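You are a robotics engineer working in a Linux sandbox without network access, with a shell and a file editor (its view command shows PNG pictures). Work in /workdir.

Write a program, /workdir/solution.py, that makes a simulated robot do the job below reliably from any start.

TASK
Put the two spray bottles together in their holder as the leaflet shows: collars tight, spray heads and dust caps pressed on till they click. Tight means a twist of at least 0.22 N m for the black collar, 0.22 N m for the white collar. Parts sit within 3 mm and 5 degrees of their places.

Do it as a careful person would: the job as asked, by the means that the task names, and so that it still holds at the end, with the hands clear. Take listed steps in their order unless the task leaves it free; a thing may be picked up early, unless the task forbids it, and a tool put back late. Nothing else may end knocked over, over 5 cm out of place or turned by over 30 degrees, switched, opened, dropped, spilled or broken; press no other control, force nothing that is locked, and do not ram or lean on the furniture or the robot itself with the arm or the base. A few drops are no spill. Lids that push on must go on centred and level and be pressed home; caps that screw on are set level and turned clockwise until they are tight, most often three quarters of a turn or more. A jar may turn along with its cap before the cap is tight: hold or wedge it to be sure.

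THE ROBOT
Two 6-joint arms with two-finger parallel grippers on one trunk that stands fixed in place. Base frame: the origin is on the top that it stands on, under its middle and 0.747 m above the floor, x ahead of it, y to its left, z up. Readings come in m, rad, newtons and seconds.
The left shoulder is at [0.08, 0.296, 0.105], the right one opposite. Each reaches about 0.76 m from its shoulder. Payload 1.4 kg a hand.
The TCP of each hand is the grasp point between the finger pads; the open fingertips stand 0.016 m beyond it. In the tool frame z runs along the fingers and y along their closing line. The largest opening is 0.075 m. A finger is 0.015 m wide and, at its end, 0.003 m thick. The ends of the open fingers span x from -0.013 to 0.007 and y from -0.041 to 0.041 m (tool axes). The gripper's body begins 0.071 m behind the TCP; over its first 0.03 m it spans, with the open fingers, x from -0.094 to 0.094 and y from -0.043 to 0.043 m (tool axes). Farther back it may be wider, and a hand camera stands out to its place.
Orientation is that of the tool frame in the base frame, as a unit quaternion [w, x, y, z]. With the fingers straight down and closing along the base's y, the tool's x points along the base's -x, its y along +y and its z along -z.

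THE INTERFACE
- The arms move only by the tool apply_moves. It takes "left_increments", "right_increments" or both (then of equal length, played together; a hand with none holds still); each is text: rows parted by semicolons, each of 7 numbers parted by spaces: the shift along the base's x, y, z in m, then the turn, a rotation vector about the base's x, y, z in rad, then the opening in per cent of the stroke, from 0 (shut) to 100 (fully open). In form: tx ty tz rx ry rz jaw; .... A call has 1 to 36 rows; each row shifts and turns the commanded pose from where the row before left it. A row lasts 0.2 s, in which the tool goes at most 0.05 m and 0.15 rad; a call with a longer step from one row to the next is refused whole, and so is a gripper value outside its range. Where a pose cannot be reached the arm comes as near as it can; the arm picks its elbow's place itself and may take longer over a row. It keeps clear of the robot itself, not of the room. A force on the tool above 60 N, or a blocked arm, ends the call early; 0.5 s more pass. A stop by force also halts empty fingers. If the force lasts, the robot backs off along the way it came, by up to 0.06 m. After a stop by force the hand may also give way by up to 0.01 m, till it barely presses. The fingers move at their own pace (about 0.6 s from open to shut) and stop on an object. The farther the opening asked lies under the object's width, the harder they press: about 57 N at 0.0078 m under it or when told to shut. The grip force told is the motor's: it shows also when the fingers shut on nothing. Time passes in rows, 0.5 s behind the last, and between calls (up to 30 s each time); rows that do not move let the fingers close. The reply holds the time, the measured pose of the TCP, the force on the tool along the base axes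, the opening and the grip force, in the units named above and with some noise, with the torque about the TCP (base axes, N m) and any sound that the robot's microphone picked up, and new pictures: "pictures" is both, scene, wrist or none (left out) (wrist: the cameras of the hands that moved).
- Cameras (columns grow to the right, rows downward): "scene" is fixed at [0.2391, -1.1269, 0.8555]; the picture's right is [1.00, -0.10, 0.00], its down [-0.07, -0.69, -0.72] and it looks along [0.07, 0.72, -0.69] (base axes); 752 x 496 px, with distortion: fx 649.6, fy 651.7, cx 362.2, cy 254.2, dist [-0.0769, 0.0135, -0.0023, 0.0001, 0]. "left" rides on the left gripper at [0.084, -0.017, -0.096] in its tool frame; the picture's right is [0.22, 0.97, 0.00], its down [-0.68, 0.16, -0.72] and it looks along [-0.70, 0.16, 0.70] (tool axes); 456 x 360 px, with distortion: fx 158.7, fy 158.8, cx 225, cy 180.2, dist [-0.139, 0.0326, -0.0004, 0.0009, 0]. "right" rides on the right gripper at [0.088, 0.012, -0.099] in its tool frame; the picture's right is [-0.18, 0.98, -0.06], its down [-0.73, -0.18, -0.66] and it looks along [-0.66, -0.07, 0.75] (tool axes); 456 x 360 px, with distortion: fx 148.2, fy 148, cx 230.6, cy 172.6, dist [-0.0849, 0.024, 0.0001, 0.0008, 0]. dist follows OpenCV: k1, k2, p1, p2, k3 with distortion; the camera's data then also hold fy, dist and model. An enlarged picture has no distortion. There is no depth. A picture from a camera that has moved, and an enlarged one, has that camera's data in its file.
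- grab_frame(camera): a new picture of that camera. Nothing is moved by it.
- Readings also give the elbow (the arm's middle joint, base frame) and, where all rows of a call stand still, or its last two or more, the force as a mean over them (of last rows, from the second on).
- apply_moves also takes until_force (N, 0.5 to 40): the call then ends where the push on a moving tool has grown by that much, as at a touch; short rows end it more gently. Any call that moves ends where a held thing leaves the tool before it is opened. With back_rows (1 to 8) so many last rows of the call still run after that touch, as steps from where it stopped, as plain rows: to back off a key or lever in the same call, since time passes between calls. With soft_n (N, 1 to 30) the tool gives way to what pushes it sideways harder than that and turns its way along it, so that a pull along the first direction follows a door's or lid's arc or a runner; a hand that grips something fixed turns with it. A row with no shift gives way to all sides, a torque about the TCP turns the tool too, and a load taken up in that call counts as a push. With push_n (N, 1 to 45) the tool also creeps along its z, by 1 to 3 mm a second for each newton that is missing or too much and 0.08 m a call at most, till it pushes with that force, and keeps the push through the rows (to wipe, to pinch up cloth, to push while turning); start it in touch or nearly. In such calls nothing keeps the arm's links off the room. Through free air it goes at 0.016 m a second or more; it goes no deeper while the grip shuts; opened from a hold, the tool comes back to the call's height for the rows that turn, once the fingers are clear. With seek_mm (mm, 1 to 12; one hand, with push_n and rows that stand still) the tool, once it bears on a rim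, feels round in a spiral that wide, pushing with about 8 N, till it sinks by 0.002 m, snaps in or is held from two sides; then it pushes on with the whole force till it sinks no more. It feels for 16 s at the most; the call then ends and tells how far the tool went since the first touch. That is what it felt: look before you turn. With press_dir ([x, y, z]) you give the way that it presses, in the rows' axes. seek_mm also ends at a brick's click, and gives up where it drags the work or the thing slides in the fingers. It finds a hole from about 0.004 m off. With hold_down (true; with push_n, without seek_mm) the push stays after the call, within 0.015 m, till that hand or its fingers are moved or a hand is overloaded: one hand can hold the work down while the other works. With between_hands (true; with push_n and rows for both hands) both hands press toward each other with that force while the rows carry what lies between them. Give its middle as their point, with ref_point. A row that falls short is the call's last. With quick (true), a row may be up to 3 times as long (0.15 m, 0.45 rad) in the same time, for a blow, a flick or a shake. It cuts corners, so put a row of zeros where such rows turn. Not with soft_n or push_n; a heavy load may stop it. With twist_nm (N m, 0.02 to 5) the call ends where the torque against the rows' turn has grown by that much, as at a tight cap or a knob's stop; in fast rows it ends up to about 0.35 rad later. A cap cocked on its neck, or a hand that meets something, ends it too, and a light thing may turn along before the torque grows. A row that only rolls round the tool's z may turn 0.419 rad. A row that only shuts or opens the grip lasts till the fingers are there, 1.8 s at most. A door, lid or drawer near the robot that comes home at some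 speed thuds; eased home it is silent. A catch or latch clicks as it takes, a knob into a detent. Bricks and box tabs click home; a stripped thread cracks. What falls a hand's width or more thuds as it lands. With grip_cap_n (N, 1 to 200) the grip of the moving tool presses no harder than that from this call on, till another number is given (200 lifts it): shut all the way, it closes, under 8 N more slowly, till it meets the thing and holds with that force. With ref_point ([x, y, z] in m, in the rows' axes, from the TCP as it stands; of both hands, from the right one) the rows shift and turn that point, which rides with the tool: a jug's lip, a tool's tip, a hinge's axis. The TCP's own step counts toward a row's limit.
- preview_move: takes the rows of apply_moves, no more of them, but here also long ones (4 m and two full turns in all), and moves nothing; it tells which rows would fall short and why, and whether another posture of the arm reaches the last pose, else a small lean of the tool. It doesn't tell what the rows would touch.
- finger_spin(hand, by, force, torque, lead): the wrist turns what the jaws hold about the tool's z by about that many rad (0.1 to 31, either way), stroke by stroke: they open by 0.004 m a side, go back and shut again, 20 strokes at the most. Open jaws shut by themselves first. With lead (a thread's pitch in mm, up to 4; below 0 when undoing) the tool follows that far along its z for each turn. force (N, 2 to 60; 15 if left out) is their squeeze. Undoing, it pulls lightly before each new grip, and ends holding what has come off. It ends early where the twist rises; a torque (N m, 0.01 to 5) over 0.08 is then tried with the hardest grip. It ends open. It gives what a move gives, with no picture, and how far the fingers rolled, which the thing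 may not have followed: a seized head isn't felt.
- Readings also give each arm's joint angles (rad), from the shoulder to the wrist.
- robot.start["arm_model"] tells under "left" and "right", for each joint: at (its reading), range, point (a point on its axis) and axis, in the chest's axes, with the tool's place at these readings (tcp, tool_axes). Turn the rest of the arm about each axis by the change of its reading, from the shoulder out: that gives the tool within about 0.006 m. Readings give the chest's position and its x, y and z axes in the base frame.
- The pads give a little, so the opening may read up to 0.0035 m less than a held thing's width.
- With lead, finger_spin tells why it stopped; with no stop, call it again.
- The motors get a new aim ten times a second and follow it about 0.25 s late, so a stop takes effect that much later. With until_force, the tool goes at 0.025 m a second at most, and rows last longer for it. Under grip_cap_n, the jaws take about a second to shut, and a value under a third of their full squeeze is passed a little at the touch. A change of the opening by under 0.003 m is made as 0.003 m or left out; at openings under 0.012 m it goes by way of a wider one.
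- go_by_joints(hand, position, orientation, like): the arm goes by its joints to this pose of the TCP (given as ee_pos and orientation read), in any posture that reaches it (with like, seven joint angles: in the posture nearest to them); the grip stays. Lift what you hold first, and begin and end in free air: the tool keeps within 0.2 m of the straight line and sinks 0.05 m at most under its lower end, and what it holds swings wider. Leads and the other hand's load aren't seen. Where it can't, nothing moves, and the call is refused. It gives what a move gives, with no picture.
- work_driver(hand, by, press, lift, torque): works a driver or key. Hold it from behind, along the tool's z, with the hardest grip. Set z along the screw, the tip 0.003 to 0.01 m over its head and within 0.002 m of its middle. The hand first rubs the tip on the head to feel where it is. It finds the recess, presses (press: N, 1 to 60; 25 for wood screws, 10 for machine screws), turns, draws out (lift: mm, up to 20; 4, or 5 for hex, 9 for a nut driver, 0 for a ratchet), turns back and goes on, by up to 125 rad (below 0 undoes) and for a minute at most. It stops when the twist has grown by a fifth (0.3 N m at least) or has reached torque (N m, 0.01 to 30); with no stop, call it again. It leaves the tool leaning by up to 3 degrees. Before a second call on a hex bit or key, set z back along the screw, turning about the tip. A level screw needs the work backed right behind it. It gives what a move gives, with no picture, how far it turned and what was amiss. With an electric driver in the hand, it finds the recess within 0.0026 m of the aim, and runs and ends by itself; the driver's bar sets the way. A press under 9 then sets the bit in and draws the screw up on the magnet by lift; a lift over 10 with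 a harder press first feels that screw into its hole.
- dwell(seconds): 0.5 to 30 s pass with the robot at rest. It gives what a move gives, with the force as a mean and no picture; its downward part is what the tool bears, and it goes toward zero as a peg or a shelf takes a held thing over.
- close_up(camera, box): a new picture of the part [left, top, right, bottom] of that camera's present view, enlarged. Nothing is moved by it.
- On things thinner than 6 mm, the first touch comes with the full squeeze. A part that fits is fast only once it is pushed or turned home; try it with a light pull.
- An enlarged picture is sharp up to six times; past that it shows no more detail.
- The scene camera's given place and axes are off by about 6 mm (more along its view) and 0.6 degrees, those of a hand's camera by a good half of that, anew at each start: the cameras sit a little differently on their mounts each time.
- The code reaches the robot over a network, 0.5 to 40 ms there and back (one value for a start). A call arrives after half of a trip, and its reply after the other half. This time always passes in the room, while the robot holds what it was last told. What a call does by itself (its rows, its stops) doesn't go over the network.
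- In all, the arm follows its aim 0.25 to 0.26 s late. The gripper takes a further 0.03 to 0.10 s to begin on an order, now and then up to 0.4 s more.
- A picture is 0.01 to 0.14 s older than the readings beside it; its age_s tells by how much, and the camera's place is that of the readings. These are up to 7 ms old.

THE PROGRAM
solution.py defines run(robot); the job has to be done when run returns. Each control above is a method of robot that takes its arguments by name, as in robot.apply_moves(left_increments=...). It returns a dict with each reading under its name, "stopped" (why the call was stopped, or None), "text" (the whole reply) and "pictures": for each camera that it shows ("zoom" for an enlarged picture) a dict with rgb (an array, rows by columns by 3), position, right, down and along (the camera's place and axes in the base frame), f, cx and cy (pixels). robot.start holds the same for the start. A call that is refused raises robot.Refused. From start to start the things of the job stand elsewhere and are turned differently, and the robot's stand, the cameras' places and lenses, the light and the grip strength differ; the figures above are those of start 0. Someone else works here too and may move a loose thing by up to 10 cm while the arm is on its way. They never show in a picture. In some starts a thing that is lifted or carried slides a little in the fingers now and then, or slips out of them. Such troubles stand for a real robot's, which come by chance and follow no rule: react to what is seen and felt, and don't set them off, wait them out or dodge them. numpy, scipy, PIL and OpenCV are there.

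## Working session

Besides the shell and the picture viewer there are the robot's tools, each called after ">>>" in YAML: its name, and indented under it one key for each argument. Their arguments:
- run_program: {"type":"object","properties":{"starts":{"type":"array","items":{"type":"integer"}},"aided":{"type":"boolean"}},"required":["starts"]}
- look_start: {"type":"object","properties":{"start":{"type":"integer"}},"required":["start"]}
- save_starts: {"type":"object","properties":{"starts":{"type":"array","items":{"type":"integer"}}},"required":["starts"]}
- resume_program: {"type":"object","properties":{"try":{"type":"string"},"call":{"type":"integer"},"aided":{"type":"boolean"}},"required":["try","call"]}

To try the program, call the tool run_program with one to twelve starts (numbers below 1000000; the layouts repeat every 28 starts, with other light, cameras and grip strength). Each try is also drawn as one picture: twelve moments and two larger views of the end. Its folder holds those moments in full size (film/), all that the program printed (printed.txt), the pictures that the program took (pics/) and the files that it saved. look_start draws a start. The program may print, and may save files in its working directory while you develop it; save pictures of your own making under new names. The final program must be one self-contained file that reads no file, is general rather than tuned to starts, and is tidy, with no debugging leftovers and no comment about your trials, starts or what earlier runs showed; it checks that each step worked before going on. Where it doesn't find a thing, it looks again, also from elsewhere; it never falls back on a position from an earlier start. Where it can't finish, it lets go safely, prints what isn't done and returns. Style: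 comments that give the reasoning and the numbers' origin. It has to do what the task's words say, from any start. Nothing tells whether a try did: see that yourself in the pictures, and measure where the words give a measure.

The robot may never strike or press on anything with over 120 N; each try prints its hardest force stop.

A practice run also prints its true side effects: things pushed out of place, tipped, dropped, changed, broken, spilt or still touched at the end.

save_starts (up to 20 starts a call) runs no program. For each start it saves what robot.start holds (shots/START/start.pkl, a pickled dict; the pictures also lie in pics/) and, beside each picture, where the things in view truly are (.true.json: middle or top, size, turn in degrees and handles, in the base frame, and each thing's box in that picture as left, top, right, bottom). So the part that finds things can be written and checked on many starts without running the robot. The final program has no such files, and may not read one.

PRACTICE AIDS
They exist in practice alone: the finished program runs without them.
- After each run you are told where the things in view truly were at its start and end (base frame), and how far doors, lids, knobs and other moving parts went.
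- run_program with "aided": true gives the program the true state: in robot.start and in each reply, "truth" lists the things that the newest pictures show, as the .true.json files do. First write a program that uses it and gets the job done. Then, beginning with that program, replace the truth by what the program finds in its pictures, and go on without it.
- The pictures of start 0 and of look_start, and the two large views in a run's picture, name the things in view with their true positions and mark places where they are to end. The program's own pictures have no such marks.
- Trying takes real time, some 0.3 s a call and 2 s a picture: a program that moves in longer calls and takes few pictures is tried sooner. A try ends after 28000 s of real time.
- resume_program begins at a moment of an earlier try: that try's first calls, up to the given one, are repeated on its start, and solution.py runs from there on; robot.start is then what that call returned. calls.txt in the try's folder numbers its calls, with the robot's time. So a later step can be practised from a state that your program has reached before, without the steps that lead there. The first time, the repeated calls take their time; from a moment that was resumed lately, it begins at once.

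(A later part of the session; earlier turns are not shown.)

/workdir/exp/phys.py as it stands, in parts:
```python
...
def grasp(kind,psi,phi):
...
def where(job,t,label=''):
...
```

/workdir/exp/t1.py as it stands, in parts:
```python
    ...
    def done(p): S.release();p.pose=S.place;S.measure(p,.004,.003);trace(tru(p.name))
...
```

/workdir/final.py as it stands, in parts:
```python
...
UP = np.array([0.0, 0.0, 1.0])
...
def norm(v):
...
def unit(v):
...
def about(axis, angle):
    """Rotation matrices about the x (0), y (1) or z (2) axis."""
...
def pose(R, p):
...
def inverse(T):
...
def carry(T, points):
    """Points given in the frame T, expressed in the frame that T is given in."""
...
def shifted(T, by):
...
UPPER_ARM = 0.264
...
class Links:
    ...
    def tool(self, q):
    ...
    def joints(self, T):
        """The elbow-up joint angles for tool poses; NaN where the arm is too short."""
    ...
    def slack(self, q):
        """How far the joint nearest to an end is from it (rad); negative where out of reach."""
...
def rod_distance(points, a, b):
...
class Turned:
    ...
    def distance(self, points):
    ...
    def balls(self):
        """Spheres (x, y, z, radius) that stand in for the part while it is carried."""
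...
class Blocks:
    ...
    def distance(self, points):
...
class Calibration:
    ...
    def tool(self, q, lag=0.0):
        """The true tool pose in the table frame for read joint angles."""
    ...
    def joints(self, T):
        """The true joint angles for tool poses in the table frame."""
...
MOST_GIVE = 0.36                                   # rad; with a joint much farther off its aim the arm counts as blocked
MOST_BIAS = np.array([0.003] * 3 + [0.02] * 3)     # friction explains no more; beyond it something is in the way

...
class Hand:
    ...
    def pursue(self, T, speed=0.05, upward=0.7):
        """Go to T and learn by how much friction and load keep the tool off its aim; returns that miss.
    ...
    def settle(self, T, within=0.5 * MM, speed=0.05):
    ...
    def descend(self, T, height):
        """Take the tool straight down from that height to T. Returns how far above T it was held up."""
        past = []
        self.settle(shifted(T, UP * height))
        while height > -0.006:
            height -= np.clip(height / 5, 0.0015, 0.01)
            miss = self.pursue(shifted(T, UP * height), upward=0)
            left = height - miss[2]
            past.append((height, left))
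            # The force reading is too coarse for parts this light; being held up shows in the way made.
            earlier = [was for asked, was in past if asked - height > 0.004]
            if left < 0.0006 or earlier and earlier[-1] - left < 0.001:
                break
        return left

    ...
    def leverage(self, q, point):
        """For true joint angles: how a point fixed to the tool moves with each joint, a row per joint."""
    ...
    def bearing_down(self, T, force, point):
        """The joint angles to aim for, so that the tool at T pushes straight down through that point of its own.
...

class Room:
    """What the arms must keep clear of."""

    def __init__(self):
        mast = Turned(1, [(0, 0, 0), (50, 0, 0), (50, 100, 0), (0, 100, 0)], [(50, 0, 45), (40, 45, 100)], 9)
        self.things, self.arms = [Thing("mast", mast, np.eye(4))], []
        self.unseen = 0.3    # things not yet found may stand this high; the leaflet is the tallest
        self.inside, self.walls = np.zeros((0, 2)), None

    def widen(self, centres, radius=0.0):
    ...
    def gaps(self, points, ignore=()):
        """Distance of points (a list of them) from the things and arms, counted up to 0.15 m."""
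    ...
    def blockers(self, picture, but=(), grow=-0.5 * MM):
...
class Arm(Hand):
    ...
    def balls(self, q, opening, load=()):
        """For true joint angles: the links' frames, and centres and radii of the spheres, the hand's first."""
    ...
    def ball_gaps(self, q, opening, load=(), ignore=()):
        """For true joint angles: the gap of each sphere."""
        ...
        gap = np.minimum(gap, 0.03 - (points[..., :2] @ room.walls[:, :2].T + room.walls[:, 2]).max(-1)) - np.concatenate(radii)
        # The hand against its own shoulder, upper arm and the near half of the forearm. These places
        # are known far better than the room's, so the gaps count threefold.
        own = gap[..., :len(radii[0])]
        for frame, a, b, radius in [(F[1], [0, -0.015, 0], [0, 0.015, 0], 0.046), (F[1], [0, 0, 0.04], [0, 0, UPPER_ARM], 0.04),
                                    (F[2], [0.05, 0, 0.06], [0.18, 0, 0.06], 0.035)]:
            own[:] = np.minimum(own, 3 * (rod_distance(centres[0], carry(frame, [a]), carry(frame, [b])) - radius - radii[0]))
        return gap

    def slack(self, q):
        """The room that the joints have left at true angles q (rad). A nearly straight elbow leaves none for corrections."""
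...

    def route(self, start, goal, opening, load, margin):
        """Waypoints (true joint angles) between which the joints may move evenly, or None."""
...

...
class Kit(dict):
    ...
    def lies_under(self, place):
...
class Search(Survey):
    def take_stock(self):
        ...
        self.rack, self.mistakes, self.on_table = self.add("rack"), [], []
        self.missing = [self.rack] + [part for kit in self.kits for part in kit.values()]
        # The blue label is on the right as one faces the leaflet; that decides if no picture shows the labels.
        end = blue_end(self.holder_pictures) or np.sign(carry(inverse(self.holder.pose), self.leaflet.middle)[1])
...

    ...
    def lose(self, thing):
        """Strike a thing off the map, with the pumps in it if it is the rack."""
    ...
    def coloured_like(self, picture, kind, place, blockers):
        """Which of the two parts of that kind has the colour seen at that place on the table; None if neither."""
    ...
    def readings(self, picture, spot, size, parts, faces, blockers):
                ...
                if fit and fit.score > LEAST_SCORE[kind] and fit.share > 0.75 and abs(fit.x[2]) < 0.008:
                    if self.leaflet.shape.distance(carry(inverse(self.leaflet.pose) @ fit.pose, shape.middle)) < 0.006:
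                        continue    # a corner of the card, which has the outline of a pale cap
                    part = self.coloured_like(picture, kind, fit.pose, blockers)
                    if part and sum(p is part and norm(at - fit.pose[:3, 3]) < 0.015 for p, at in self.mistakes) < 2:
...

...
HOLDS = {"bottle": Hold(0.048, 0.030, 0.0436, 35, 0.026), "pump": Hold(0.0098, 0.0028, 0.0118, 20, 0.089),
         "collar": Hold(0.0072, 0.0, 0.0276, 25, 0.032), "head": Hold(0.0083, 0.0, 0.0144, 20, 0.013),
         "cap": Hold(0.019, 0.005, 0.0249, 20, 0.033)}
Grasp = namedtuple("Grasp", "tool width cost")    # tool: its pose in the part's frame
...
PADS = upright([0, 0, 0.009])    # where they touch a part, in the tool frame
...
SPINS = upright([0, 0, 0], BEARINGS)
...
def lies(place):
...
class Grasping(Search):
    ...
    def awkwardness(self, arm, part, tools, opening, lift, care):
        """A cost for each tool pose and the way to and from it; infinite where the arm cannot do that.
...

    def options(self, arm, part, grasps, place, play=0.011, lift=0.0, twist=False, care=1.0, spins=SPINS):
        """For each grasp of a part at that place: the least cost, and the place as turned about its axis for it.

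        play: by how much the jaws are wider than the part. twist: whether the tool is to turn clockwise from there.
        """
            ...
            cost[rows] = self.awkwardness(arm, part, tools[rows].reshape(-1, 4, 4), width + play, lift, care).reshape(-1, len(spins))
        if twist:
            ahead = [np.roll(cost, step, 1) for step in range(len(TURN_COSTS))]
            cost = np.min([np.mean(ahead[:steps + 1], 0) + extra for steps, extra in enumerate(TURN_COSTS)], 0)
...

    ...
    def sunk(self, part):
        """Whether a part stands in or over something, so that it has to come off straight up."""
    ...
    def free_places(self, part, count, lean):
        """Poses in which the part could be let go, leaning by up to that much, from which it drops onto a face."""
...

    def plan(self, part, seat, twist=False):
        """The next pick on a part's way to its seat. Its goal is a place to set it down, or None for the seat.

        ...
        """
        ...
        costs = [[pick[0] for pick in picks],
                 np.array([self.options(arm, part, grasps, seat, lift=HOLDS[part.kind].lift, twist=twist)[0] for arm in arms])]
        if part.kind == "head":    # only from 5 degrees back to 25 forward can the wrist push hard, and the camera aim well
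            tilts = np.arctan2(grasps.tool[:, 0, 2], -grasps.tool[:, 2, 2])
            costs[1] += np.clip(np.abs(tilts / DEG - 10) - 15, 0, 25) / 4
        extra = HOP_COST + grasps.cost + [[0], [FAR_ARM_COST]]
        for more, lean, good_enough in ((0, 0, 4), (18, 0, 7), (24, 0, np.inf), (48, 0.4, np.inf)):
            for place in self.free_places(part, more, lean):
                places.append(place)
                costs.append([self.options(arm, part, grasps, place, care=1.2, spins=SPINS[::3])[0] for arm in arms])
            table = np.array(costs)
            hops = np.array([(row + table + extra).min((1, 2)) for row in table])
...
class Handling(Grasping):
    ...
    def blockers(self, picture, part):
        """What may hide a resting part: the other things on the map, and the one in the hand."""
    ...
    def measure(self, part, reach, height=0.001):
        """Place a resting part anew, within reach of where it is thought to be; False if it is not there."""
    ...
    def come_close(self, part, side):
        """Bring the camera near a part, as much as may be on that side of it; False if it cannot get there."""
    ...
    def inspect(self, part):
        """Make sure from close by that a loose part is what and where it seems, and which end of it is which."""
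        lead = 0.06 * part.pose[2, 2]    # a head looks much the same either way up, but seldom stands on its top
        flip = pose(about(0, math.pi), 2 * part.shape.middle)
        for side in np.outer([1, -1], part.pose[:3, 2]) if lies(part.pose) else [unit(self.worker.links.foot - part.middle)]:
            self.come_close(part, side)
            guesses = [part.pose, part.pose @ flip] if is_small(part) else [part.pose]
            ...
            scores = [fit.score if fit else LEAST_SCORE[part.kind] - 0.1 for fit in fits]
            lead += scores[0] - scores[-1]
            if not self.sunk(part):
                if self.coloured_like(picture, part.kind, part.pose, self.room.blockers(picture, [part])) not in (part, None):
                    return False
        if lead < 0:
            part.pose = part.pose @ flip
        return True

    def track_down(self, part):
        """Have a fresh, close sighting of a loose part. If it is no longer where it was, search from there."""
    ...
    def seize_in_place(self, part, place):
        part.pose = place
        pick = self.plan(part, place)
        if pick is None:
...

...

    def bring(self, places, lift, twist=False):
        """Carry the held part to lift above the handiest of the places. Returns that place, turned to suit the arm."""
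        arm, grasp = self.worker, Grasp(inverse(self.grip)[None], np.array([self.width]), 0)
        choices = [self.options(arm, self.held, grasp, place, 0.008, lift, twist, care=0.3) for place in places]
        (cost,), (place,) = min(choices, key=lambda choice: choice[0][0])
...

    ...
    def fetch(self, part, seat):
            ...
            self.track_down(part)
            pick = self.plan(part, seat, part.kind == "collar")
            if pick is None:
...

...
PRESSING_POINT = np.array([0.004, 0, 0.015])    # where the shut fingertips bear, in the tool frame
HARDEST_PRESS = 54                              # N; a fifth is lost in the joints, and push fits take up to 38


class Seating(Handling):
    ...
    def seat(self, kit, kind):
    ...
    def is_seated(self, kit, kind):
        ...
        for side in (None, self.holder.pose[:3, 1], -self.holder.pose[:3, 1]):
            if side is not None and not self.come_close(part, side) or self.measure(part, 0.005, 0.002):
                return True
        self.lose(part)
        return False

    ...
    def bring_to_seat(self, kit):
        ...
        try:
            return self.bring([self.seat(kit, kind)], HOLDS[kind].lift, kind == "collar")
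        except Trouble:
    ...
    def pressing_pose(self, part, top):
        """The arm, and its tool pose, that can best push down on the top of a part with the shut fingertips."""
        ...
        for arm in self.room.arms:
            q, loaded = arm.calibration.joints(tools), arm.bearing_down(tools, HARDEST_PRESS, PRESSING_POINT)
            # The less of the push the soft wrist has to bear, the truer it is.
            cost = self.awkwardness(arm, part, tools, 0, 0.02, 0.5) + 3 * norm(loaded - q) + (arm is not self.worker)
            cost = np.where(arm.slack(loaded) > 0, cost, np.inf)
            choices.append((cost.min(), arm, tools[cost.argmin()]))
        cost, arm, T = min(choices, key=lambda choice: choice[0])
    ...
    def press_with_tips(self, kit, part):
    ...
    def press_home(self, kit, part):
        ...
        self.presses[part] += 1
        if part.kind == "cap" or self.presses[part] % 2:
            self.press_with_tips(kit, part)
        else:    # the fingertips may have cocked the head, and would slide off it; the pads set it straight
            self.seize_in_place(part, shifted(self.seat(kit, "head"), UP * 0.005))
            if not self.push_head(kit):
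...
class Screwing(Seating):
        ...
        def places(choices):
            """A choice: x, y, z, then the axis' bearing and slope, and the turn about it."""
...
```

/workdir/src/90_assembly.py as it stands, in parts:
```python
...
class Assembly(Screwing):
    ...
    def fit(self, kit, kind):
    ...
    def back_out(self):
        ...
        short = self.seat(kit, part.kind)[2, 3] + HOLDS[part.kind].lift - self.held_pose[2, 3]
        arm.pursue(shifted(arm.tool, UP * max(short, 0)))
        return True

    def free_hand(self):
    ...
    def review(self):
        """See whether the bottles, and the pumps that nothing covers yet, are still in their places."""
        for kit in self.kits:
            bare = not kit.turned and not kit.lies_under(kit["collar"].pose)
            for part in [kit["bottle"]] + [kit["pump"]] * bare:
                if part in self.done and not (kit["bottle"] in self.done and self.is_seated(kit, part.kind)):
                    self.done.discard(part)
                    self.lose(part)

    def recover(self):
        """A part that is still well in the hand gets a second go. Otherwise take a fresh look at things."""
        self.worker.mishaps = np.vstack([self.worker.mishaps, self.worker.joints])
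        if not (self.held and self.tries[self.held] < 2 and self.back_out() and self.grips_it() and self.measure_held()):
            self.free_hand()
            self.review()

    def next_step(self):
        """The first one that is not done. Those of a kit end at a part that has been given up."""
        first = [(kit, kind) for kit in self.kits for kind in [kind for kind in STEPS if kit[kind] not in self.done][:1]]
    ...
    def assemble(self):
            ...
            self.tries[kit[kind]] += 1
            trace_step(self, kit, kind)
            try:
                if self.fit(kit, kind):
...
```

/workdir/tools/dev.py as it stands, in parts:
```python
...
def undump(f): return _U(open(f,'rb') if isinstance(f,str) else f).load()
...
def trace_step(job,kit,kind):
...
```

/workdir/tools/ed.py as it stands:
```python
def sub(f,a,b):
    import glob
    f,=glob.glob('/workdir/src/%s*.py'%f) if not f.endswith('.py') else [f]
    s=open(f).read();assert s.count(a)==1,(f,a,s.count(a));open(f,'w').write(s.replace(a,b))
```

```bash
cd /workdir && cat > /tmp/e.py <<'E'
exec(open('/workdir/tools/ed.py').read())
# ghosts on any fixed thing
sub('82','''        self.missing = [self.rack] + [part for kit in self.kits for part in kit.values()]
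''','''        self.parts = [part for kit in self.kits for part in kit.values()]
        self.missing = [self.rack] + self.parts
''')
sub('82','''        for kit in self.kits:
            for part in kit.values():
                if part.pose is not None and part.shape.distance(carry(inverse(part.pose) @ place, thing.shape.middle)) < 0.002:
                    self.lose(part)    # two things cannot be in one place; the later sighting counts
''','''        for part in self.parts:
            if part.pose is not None and part.shape.distance(carry(inverse(part.pose) @ place, thing.shape.middle)) < 0.002:
                self.lose(part)    # two things cannot be in one place; the later sighting counts
''')
sub('82','''                    if self.leaflet.shape.distance(carry(inverse(self.leaflet.pose) @ fit.pose, shape.middle)) < 0.006:
                        continue    # a corner of the card, which has the outline of a pale cap
''','''                    if self.room.gaps(carry(fit.pose, [shape.middle]), self.room.arms + self.parts)[0] < 0.005:
                        continue    # a mere corner of something, which has the outline of a lying cap
''')
# which way up
sub('85','''        lead = 0.06 * part.pose[2, 2]    # a head looks much the same either way up, but seldom stands on its top
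        flip = pose(about(0, math.pi), 2 * part.shape.middle)
        for side in np.outer([1, -1], part.pose[:3, 2]) if lies(part.pose) else [unit(self.worker.links.foot - part.middle)]:
''','''        lead, flip, inward = 0.0, pose(about(0, math.pi), 2 * part.shape.middle), unit(self.worker.links.foot - part.middle)
        for side in np.outer([1, -1], part.pose[:3, 2]) if lies(part.pose) else about(2, [0, 1.5, -1.5]) @ inward:
''')
sub('85','''            lead += scores[0] - scores[-1]
            if not self.sunk(part):
                if self.coloured_like(picture, part.kind, part.pose, self.room.blockers(picture, [part])) not in (part, None):
                    return False
''','''            if not self.sunk(part):
                if self.coloured_like(picture, part.kind, part.pose, self.room.blockers(picture, [part])) not in (part, None):
                    return False
            # A head looks much the same either way up, but seldom stands on its top: that takes three views to believe.
            lead += scores[0] - scores[-1] + 0.05 * part.pose[2, 2]
            if not lies(part.pose) and lead * part.pose[2, 2] > 0:
                break
''')
# raised places as a last resort
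sub('84','''            for place in self.free_places(part, more, lean):
                places.append(place)
                costs.append([self.options(arm, part, grasps, place, care=1.2, spins=SPINS[::3])[0] for arm in arms])
''','''            for place in self.free_places(part, more, lean):    # as a last resort it is let go askew and 8 mm up
                places.append(shifted(place, UP * 0.02 * lean))
                costs.append([self.options(arm, part, grasps, places[-1], care=1.2, spins=SPINS[::3])[0] for arm in arms])
''')
# strength of a push
sub('70','''        # The hand against its own shoulder, upper arm and the near half of the forearm. These places
        # are known far better than the room's, so the gaps count threefold.
        own = gap[..., :len(radii[0])]
        for frame, a, b, radius in [(F[1], [0, -0.015, 0], [0, 0.015, 0], 0.046), (F[1], [0, 0, 0.04], [0, 0, UPPER_ARM], 0.04),
                                    (F[2], [0.05, 0, 0.06], [0.18, 0, 0.06], 0.035)]:
            own[:] = np.minimum(own, 3 * (rod_distance(centres[0], carry(frame, [a]), carry(frame, [b])) - radius - radii[0]))
        return gap
''','''        # The arm's own links are known far better than the room, so gaps to them count threefold.
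        hand = gap[..., :len(radii[0])]
        hand[:] = np.minimum(hand, 3 * own_gaps(F, centres, radii))
        return gap
''')
sub('70','''class Room:
''','''def own_gaps(F, centres, radii):
    """For an arm's frames and spheres: the gaps of the hand's to the shoulder, the upper arm and the near half of the forearm."""
    rods = [(F[1], [0, -0.015, 0], [0, 0.015, 0], 0.046), (F[1], [0, 0, 0.04], [0, 0, UPPER_ARM], 0.04),
            (F[2], [0.05, 0, 0.06], [0.18, 0, 0.06], 0.035)]
    return np.min([rod_distance(centres[0], carry(frame, [a]), carry(frame, [b])) - radius for frame, a, b, radius in rods], 0) - radii[0]


class Room:
''')
sub('70','''    def route(self, start''','''    def strength(self, tools, point):
        """How hard (N) the tool can push down from each pose; the robot takes no aim that the arm could not get to."""
        q = self.calibration.joints(tools)
        gives = np.arange(6, HARDEST_PRESS + 1, 6)[:, None, None] * (self.bearing_down(tools, 1, point) - q)
        able = (self.slack(q + gives) > 0) & (np.abs(gives).max(-1) < MOST_GIVE)
        able &= own_gaps(*self.balls(q + gives, 0.01)).min(-1) > -0.005    # the spheres are that much too large
        return 6 * able.cumprod(0).sum(0)

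    def route(self, start''')
sub('86','''HARDEST_PRESS = 54                              # N; a fifth is lost in the joints, and push fits take up to 38
''','')
sub('60','''MOST_BIAS =''','''HARDEST_PRESS = 54                                 # N; a fifth is lost in the joints, and push fits take up to 38
STICTION = np.array([3, 3, 3, 7, 7, 3]) / 1000     # rad; how far short of its aim each joint stops
MOST_BIAS =''')
sub('84','''play=0.011, lift=0.0, twist=False, care=1.0, spins=SPINS):''','''play=0.011, lift=0.0, fasten=False, care=1.0, spins=SPINS):''')
sub('84','''twist: whether the tool is to turn clockwise from there.''','''fasten: whether it is to be screwed or pushed on there.''')
sub('84','''        if twist:
            ahead''','''        if fasten and part.kind == "head" and np.isfinite(cost).any():
            cost[np.isfinite(cost)] += (HARDEST_PRESS - arm.strength(tools[np.isfinite(cost)], PADS[:3, 3])) / 15
        if fasten and part.kind == "collar":
            ahead''')
sub('84','''def plan(self, part, seat, twist=False):''','''def plan(self, part, seat, fasten=True):''')
sub('84','''lift=HOLDS[part.kind].lift, twist=twist)''','''lift=HOLDS[part.kind].lift, fasten=fasten)''')
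sub('84','''# only from 5 degrees back to 25 forward can the wrist push hard, and the camera aim well''','''# only from 5 degrees back to 25 forward does the camera aim it well''')
sub('84','''15, 0, 25) / 4''','''15, 0, 25) / 5''')
sub('85','''def bring(self, places, lift, twist=False):''','''def bring(self, places, lift, fasten=False):''')
sub('85','''0.008, lift, twist, care=0.3)''','''0.008, lift, fasten, care=0.3)''')
sub('85','''self.plan(part, place)''','''self.plan(part, place, part.kind == "head")''')
sub('85','''self.plan(part, seat, part.kind == "collar")''','''self.plan(part, seat)''')
sub('86','''HOLDS[kind].lift, kind == "collar")''','''HOLDS[kind].lift, fasten=True)''')
sub('86','''            q, loaded = arm.calibration.joints(tools), arm.bearing_down(tools, HARDEST_PRESS, PRESSING_POINT)
            # The less of the push the soft wrist has to bear, the truer it is.
            cost = self.awkwardness(arm, part, tools, 0, 0.02, 0.5) + 3 * norm(loaded - q) + (arm is not self.worker)
            cost = np.where(arm.slack(loaded) > 0, cost, np.inf)
''','''            q, loaded = arm.calibration.joints(tools), arm.bearing_down(tools, HARDEST_PRESS, PRESSING_POINT)
            # The less of the push the soft wrist has to bear, the truer it is. Strength counts more with each try.
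            cost = self.awkwardness(arm, part, tools, 0, 0.02, 0.5) + 3 * norm(loaded - q) + (arm is not self.worker)
            cost = np.nan_to_num(cost + self.presses[part] * (HARDEST_PRESS - arm.strength(tools, PRESSING_POINT)) / 30, nan=np.inf, posinf=np.inf)
''')
sub('86','''        if part.kind == "cap" or self.presses[part] % 2:
            self.press_with_tips(kit, part)
        else:    # the fingertips may have cocked the head, and would slide off it; the pads set it straight
''','''        if part.kind == "cap" or self.presses[part] % 4 == 0:
            self.press_with_tips(kit, part)
        else:    # under the fingertips a head may cock and spring off; between the pads it stays straight
''')
# friction band
sub('60','''        past = []
        self.settle(shifted(T, UP * height))
        while height > -0.006:
''','''        self.settle(shifted(T, UP * height))
        past, trail = [], max(np.abs(self.leverage(self.q, np.zeros(3))[:, 2]) @ STICTION, 0.002)    # behind the aim
        while height > -0.004 - trail:
''')
sub('60','''if asked - height > 0.004]''','''if asked - height > 2 * trail]''')
# backing out
sub('90','''        arm.pursue(shifted(arm.tool, UP * max(short, 0)))
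        return True
''','''        clear = shifted(arm.tool, UP * max(short, 0))
        arm.pursue(clear)
        with suppress(Trouble):    # and higher if it can, for a stretched arm stays short of its aim
            arm.pursue(shifted(clear, UP * 0.018))
        return True
''')
sub('86','''            if side is not None and not self.come_close(part, side) or self.measure(part, 0.005, 0.002):
                return True
        self.lose(part)
''','''            if side is not None and not self.come_close(part, side) or self.measure(part, 0.005, 0.002):
                return True
        self.lose(part)
''')
sub('90','''                    self.done.discard(part)
                    self.lose(part)
''','''                    self.done.discard(part)
                    self.lose(part)
            for part in filter(is_small, kit.values()):
                if kit["bottle"] not in self.done and part not in self.done and kit.lies_under(part.pose):
                    self.lose(part)

    def map_tops(self):
        """Heads and caps that are fast go where their bottles go."""
        for kit in self.kits:
            for part in {kit["head"], kit["cap"]} & self.done:
                part.pose = self.seat(kit, part.kind) if kit["bottle"] in self.done else None
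''')
sub('90','''            trace_step(self, kit, kind)
''','''            self.map_tops()
            trace_step(self, kit, kind)
''')
E
python /tmp/e.py; grep -n "twist" src/8[456]*.py; cat > /tmp/c.py <<'E'
exec(open('/workdir/tools/lib.py').read())
for ck,k,kind in (('229/ck_head0_667',0,'head'),('229/ck_head0_766',0,'head'),('248/ck_bottle1_1370',1,'bottle'),('248/ck_head1_940',1,'head'),('225/ck_head0_760',0,'head'),('234/ck_head0_650',0,'head'),('280/ck_head0_638',0,'head')):
    job=undump('runs/041_start'+ck+'.pkl'); kit=job.kits[k]; part=kit[kind]; job.map_tops(); t=time.time()
    try:
        pick=job.plan(part,job.seat(kit,kind)); arm=pick.arm
        if pick.goal is None:
            (c,),(pl,)=job.options(arm,part,Grasp(pick.grasp.tool[None],np.array([pick.grasp.width]),0),job.seat(kit,kind),lift=.013,fasten=True); T=pl@pick.grasp.tool
            print('   strength',arm.strength(T[None],PADS[:3,3]),'trail',np.abs(arm.leverage(arm.links.joints(T), np.zeros(3))[:, 2]) @ STICTION)
        else: print('   goal',pick.goal[:3,2],pick.goal[:3,3])
    except Trouble as e: print(e)
    print(ck,'%.0f s'%(time.time()-t))
    if kind=='head':
      for n in (1,3): job.presses[kit['cap']]=n; a,T=job.pressing_pose(kit['cap'],carry(job.seat(kit,'cap'),UP*.034)); print('  ',a.strength(T[None],PRESSING_POINT))
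E
python /tmp/c.py
```

```text
#0 plan black head right goal 1 tilt 25 w 0.014 costs [0.2   0.164 0.368 0.   ] play 0.012
   strength [54] trail 0.0018773926126924856
229/ck_head0_667 1 s
#0 pressing 0.733 right [-0.166 -0.355  2.024  1.223  1.571  0.008] [ 0.255 -0.045 -0.966]
   [54]
#0 pressing 0.733 right [-0.166 -0.355  2.024  1.223  1.571  0.008] [ 0.255 -0.045 -0.966]
   [54]
#0 plan black head right goal 64 tilt 160 w 0.014 costs [0.304 2.309 1.996 5.346] play 0.012
   goal [-0.368  0.889 -0.271] [ 0.122 -0.029  0.018]
229/ck_head0_766 13 s
#0 pressing 0.880 right [-0.162 -0.351  2.015  1.26   1.442 -0.496] [ 0.243  0.089 -0.966]
   [54]
#0 pressing 0.880 right [-0.162 -0.351  2.015  1.26   1.442 -0.496] [ 0.243  0.089 -0.966]
   [54]
no grasp takes the blue bottle to its place
248/ck_bottle1_1370 11 s
#0 plan white head right goal 1 tilt 25 w 0.014 costs [0.199 3.791 0.368 0.   ] play 0.012
   strength [6] trail 0.0014925337525839577
248/ck_head1_940 3 s
#0 pressing 3.616 right [ 0.776 -1.015  2.277  1.388  1.683  0.227] [ 0.433  0.25  -0.866]
   [6]
#0 pressing 5.623 left [-1.323  0.791  0.732  1.075  2.045  0.634] [-0.321 -0.557 -0.766]
   [36]
#0 plan black head left goal 1 tilt 10 w 0.014 costs [0.292 0.563 0.087 0.   ] play 0.012
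   strength [54] trail 0.0010824910877726965
225/ck_head0_760 2 s
#0 pressing 1.945 left [-0.322 -0.687  2.152  1.356  1.473 -0.308] [ 0.342  0.    -0.94 ]
   [36]
#0 pressing 3.145 left [-0.322 -0.687  2.152  1.356  1.473 -0.308] [ 0.342  0.    -0.94 ]
   [36]
#0 plan black head right goal 8 tilt -35 w 0.014 costs [0.341 0.307 0.905 1.607] play 0.012
   goal [0. 0. 1.] [ 0.188 -0.119  0.   ]
234/ck_head0_650 4 s
#0 pressing 0.874 right [ 0.047 -0.469  2.089  1.282  1.627  0.215] [ 0.255 -0.045 -0.966]
   [54]
#0 pressing 0.874 right [ 0.047 -0.469  2.089  1.282  1.627  0.215] [ 0.255 -0.045 -0.966]
   [54]
#0 plan black head right goal 1 tilt 10 w 0.014 costs [0.208 0.063 0.237 0.   ] play 0.012
   strength [54] trail 0.0014072963960221063
280/ck_head0_638 1 s
#0 pressing 0.743 right [-0.093 -0.189  1.908  1.181  1.6    0.076] [ 0.255 -0.045 -0.966]
   [54]
#0 pressing 0.743 right [-0.093 -0.189  1.908  1.181  1.6    0.076] [ 0.255 -0.045 -0.966]
   [54]
```

```bash
cd /workdir && wc -l src/*.py
```

```text
   107 src/10_geometry.py
    82 src/20_kinematics.py
   276 src/30_shapes.py
   215 src/40_fitting.py
    82 src/50_calibration.py
   195 src/60_hand.py
   285 src/70_planner.py
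   200 src/75_finding.py
   197 src/80_survey.py
   171 src/82_search.py
   170 src/84_grasping.py
   232 src/85_handling.py
   171 src/86_seating.py
   205 src/88_screwing.py
   141 src/90_assembly.py
  2729 total
```

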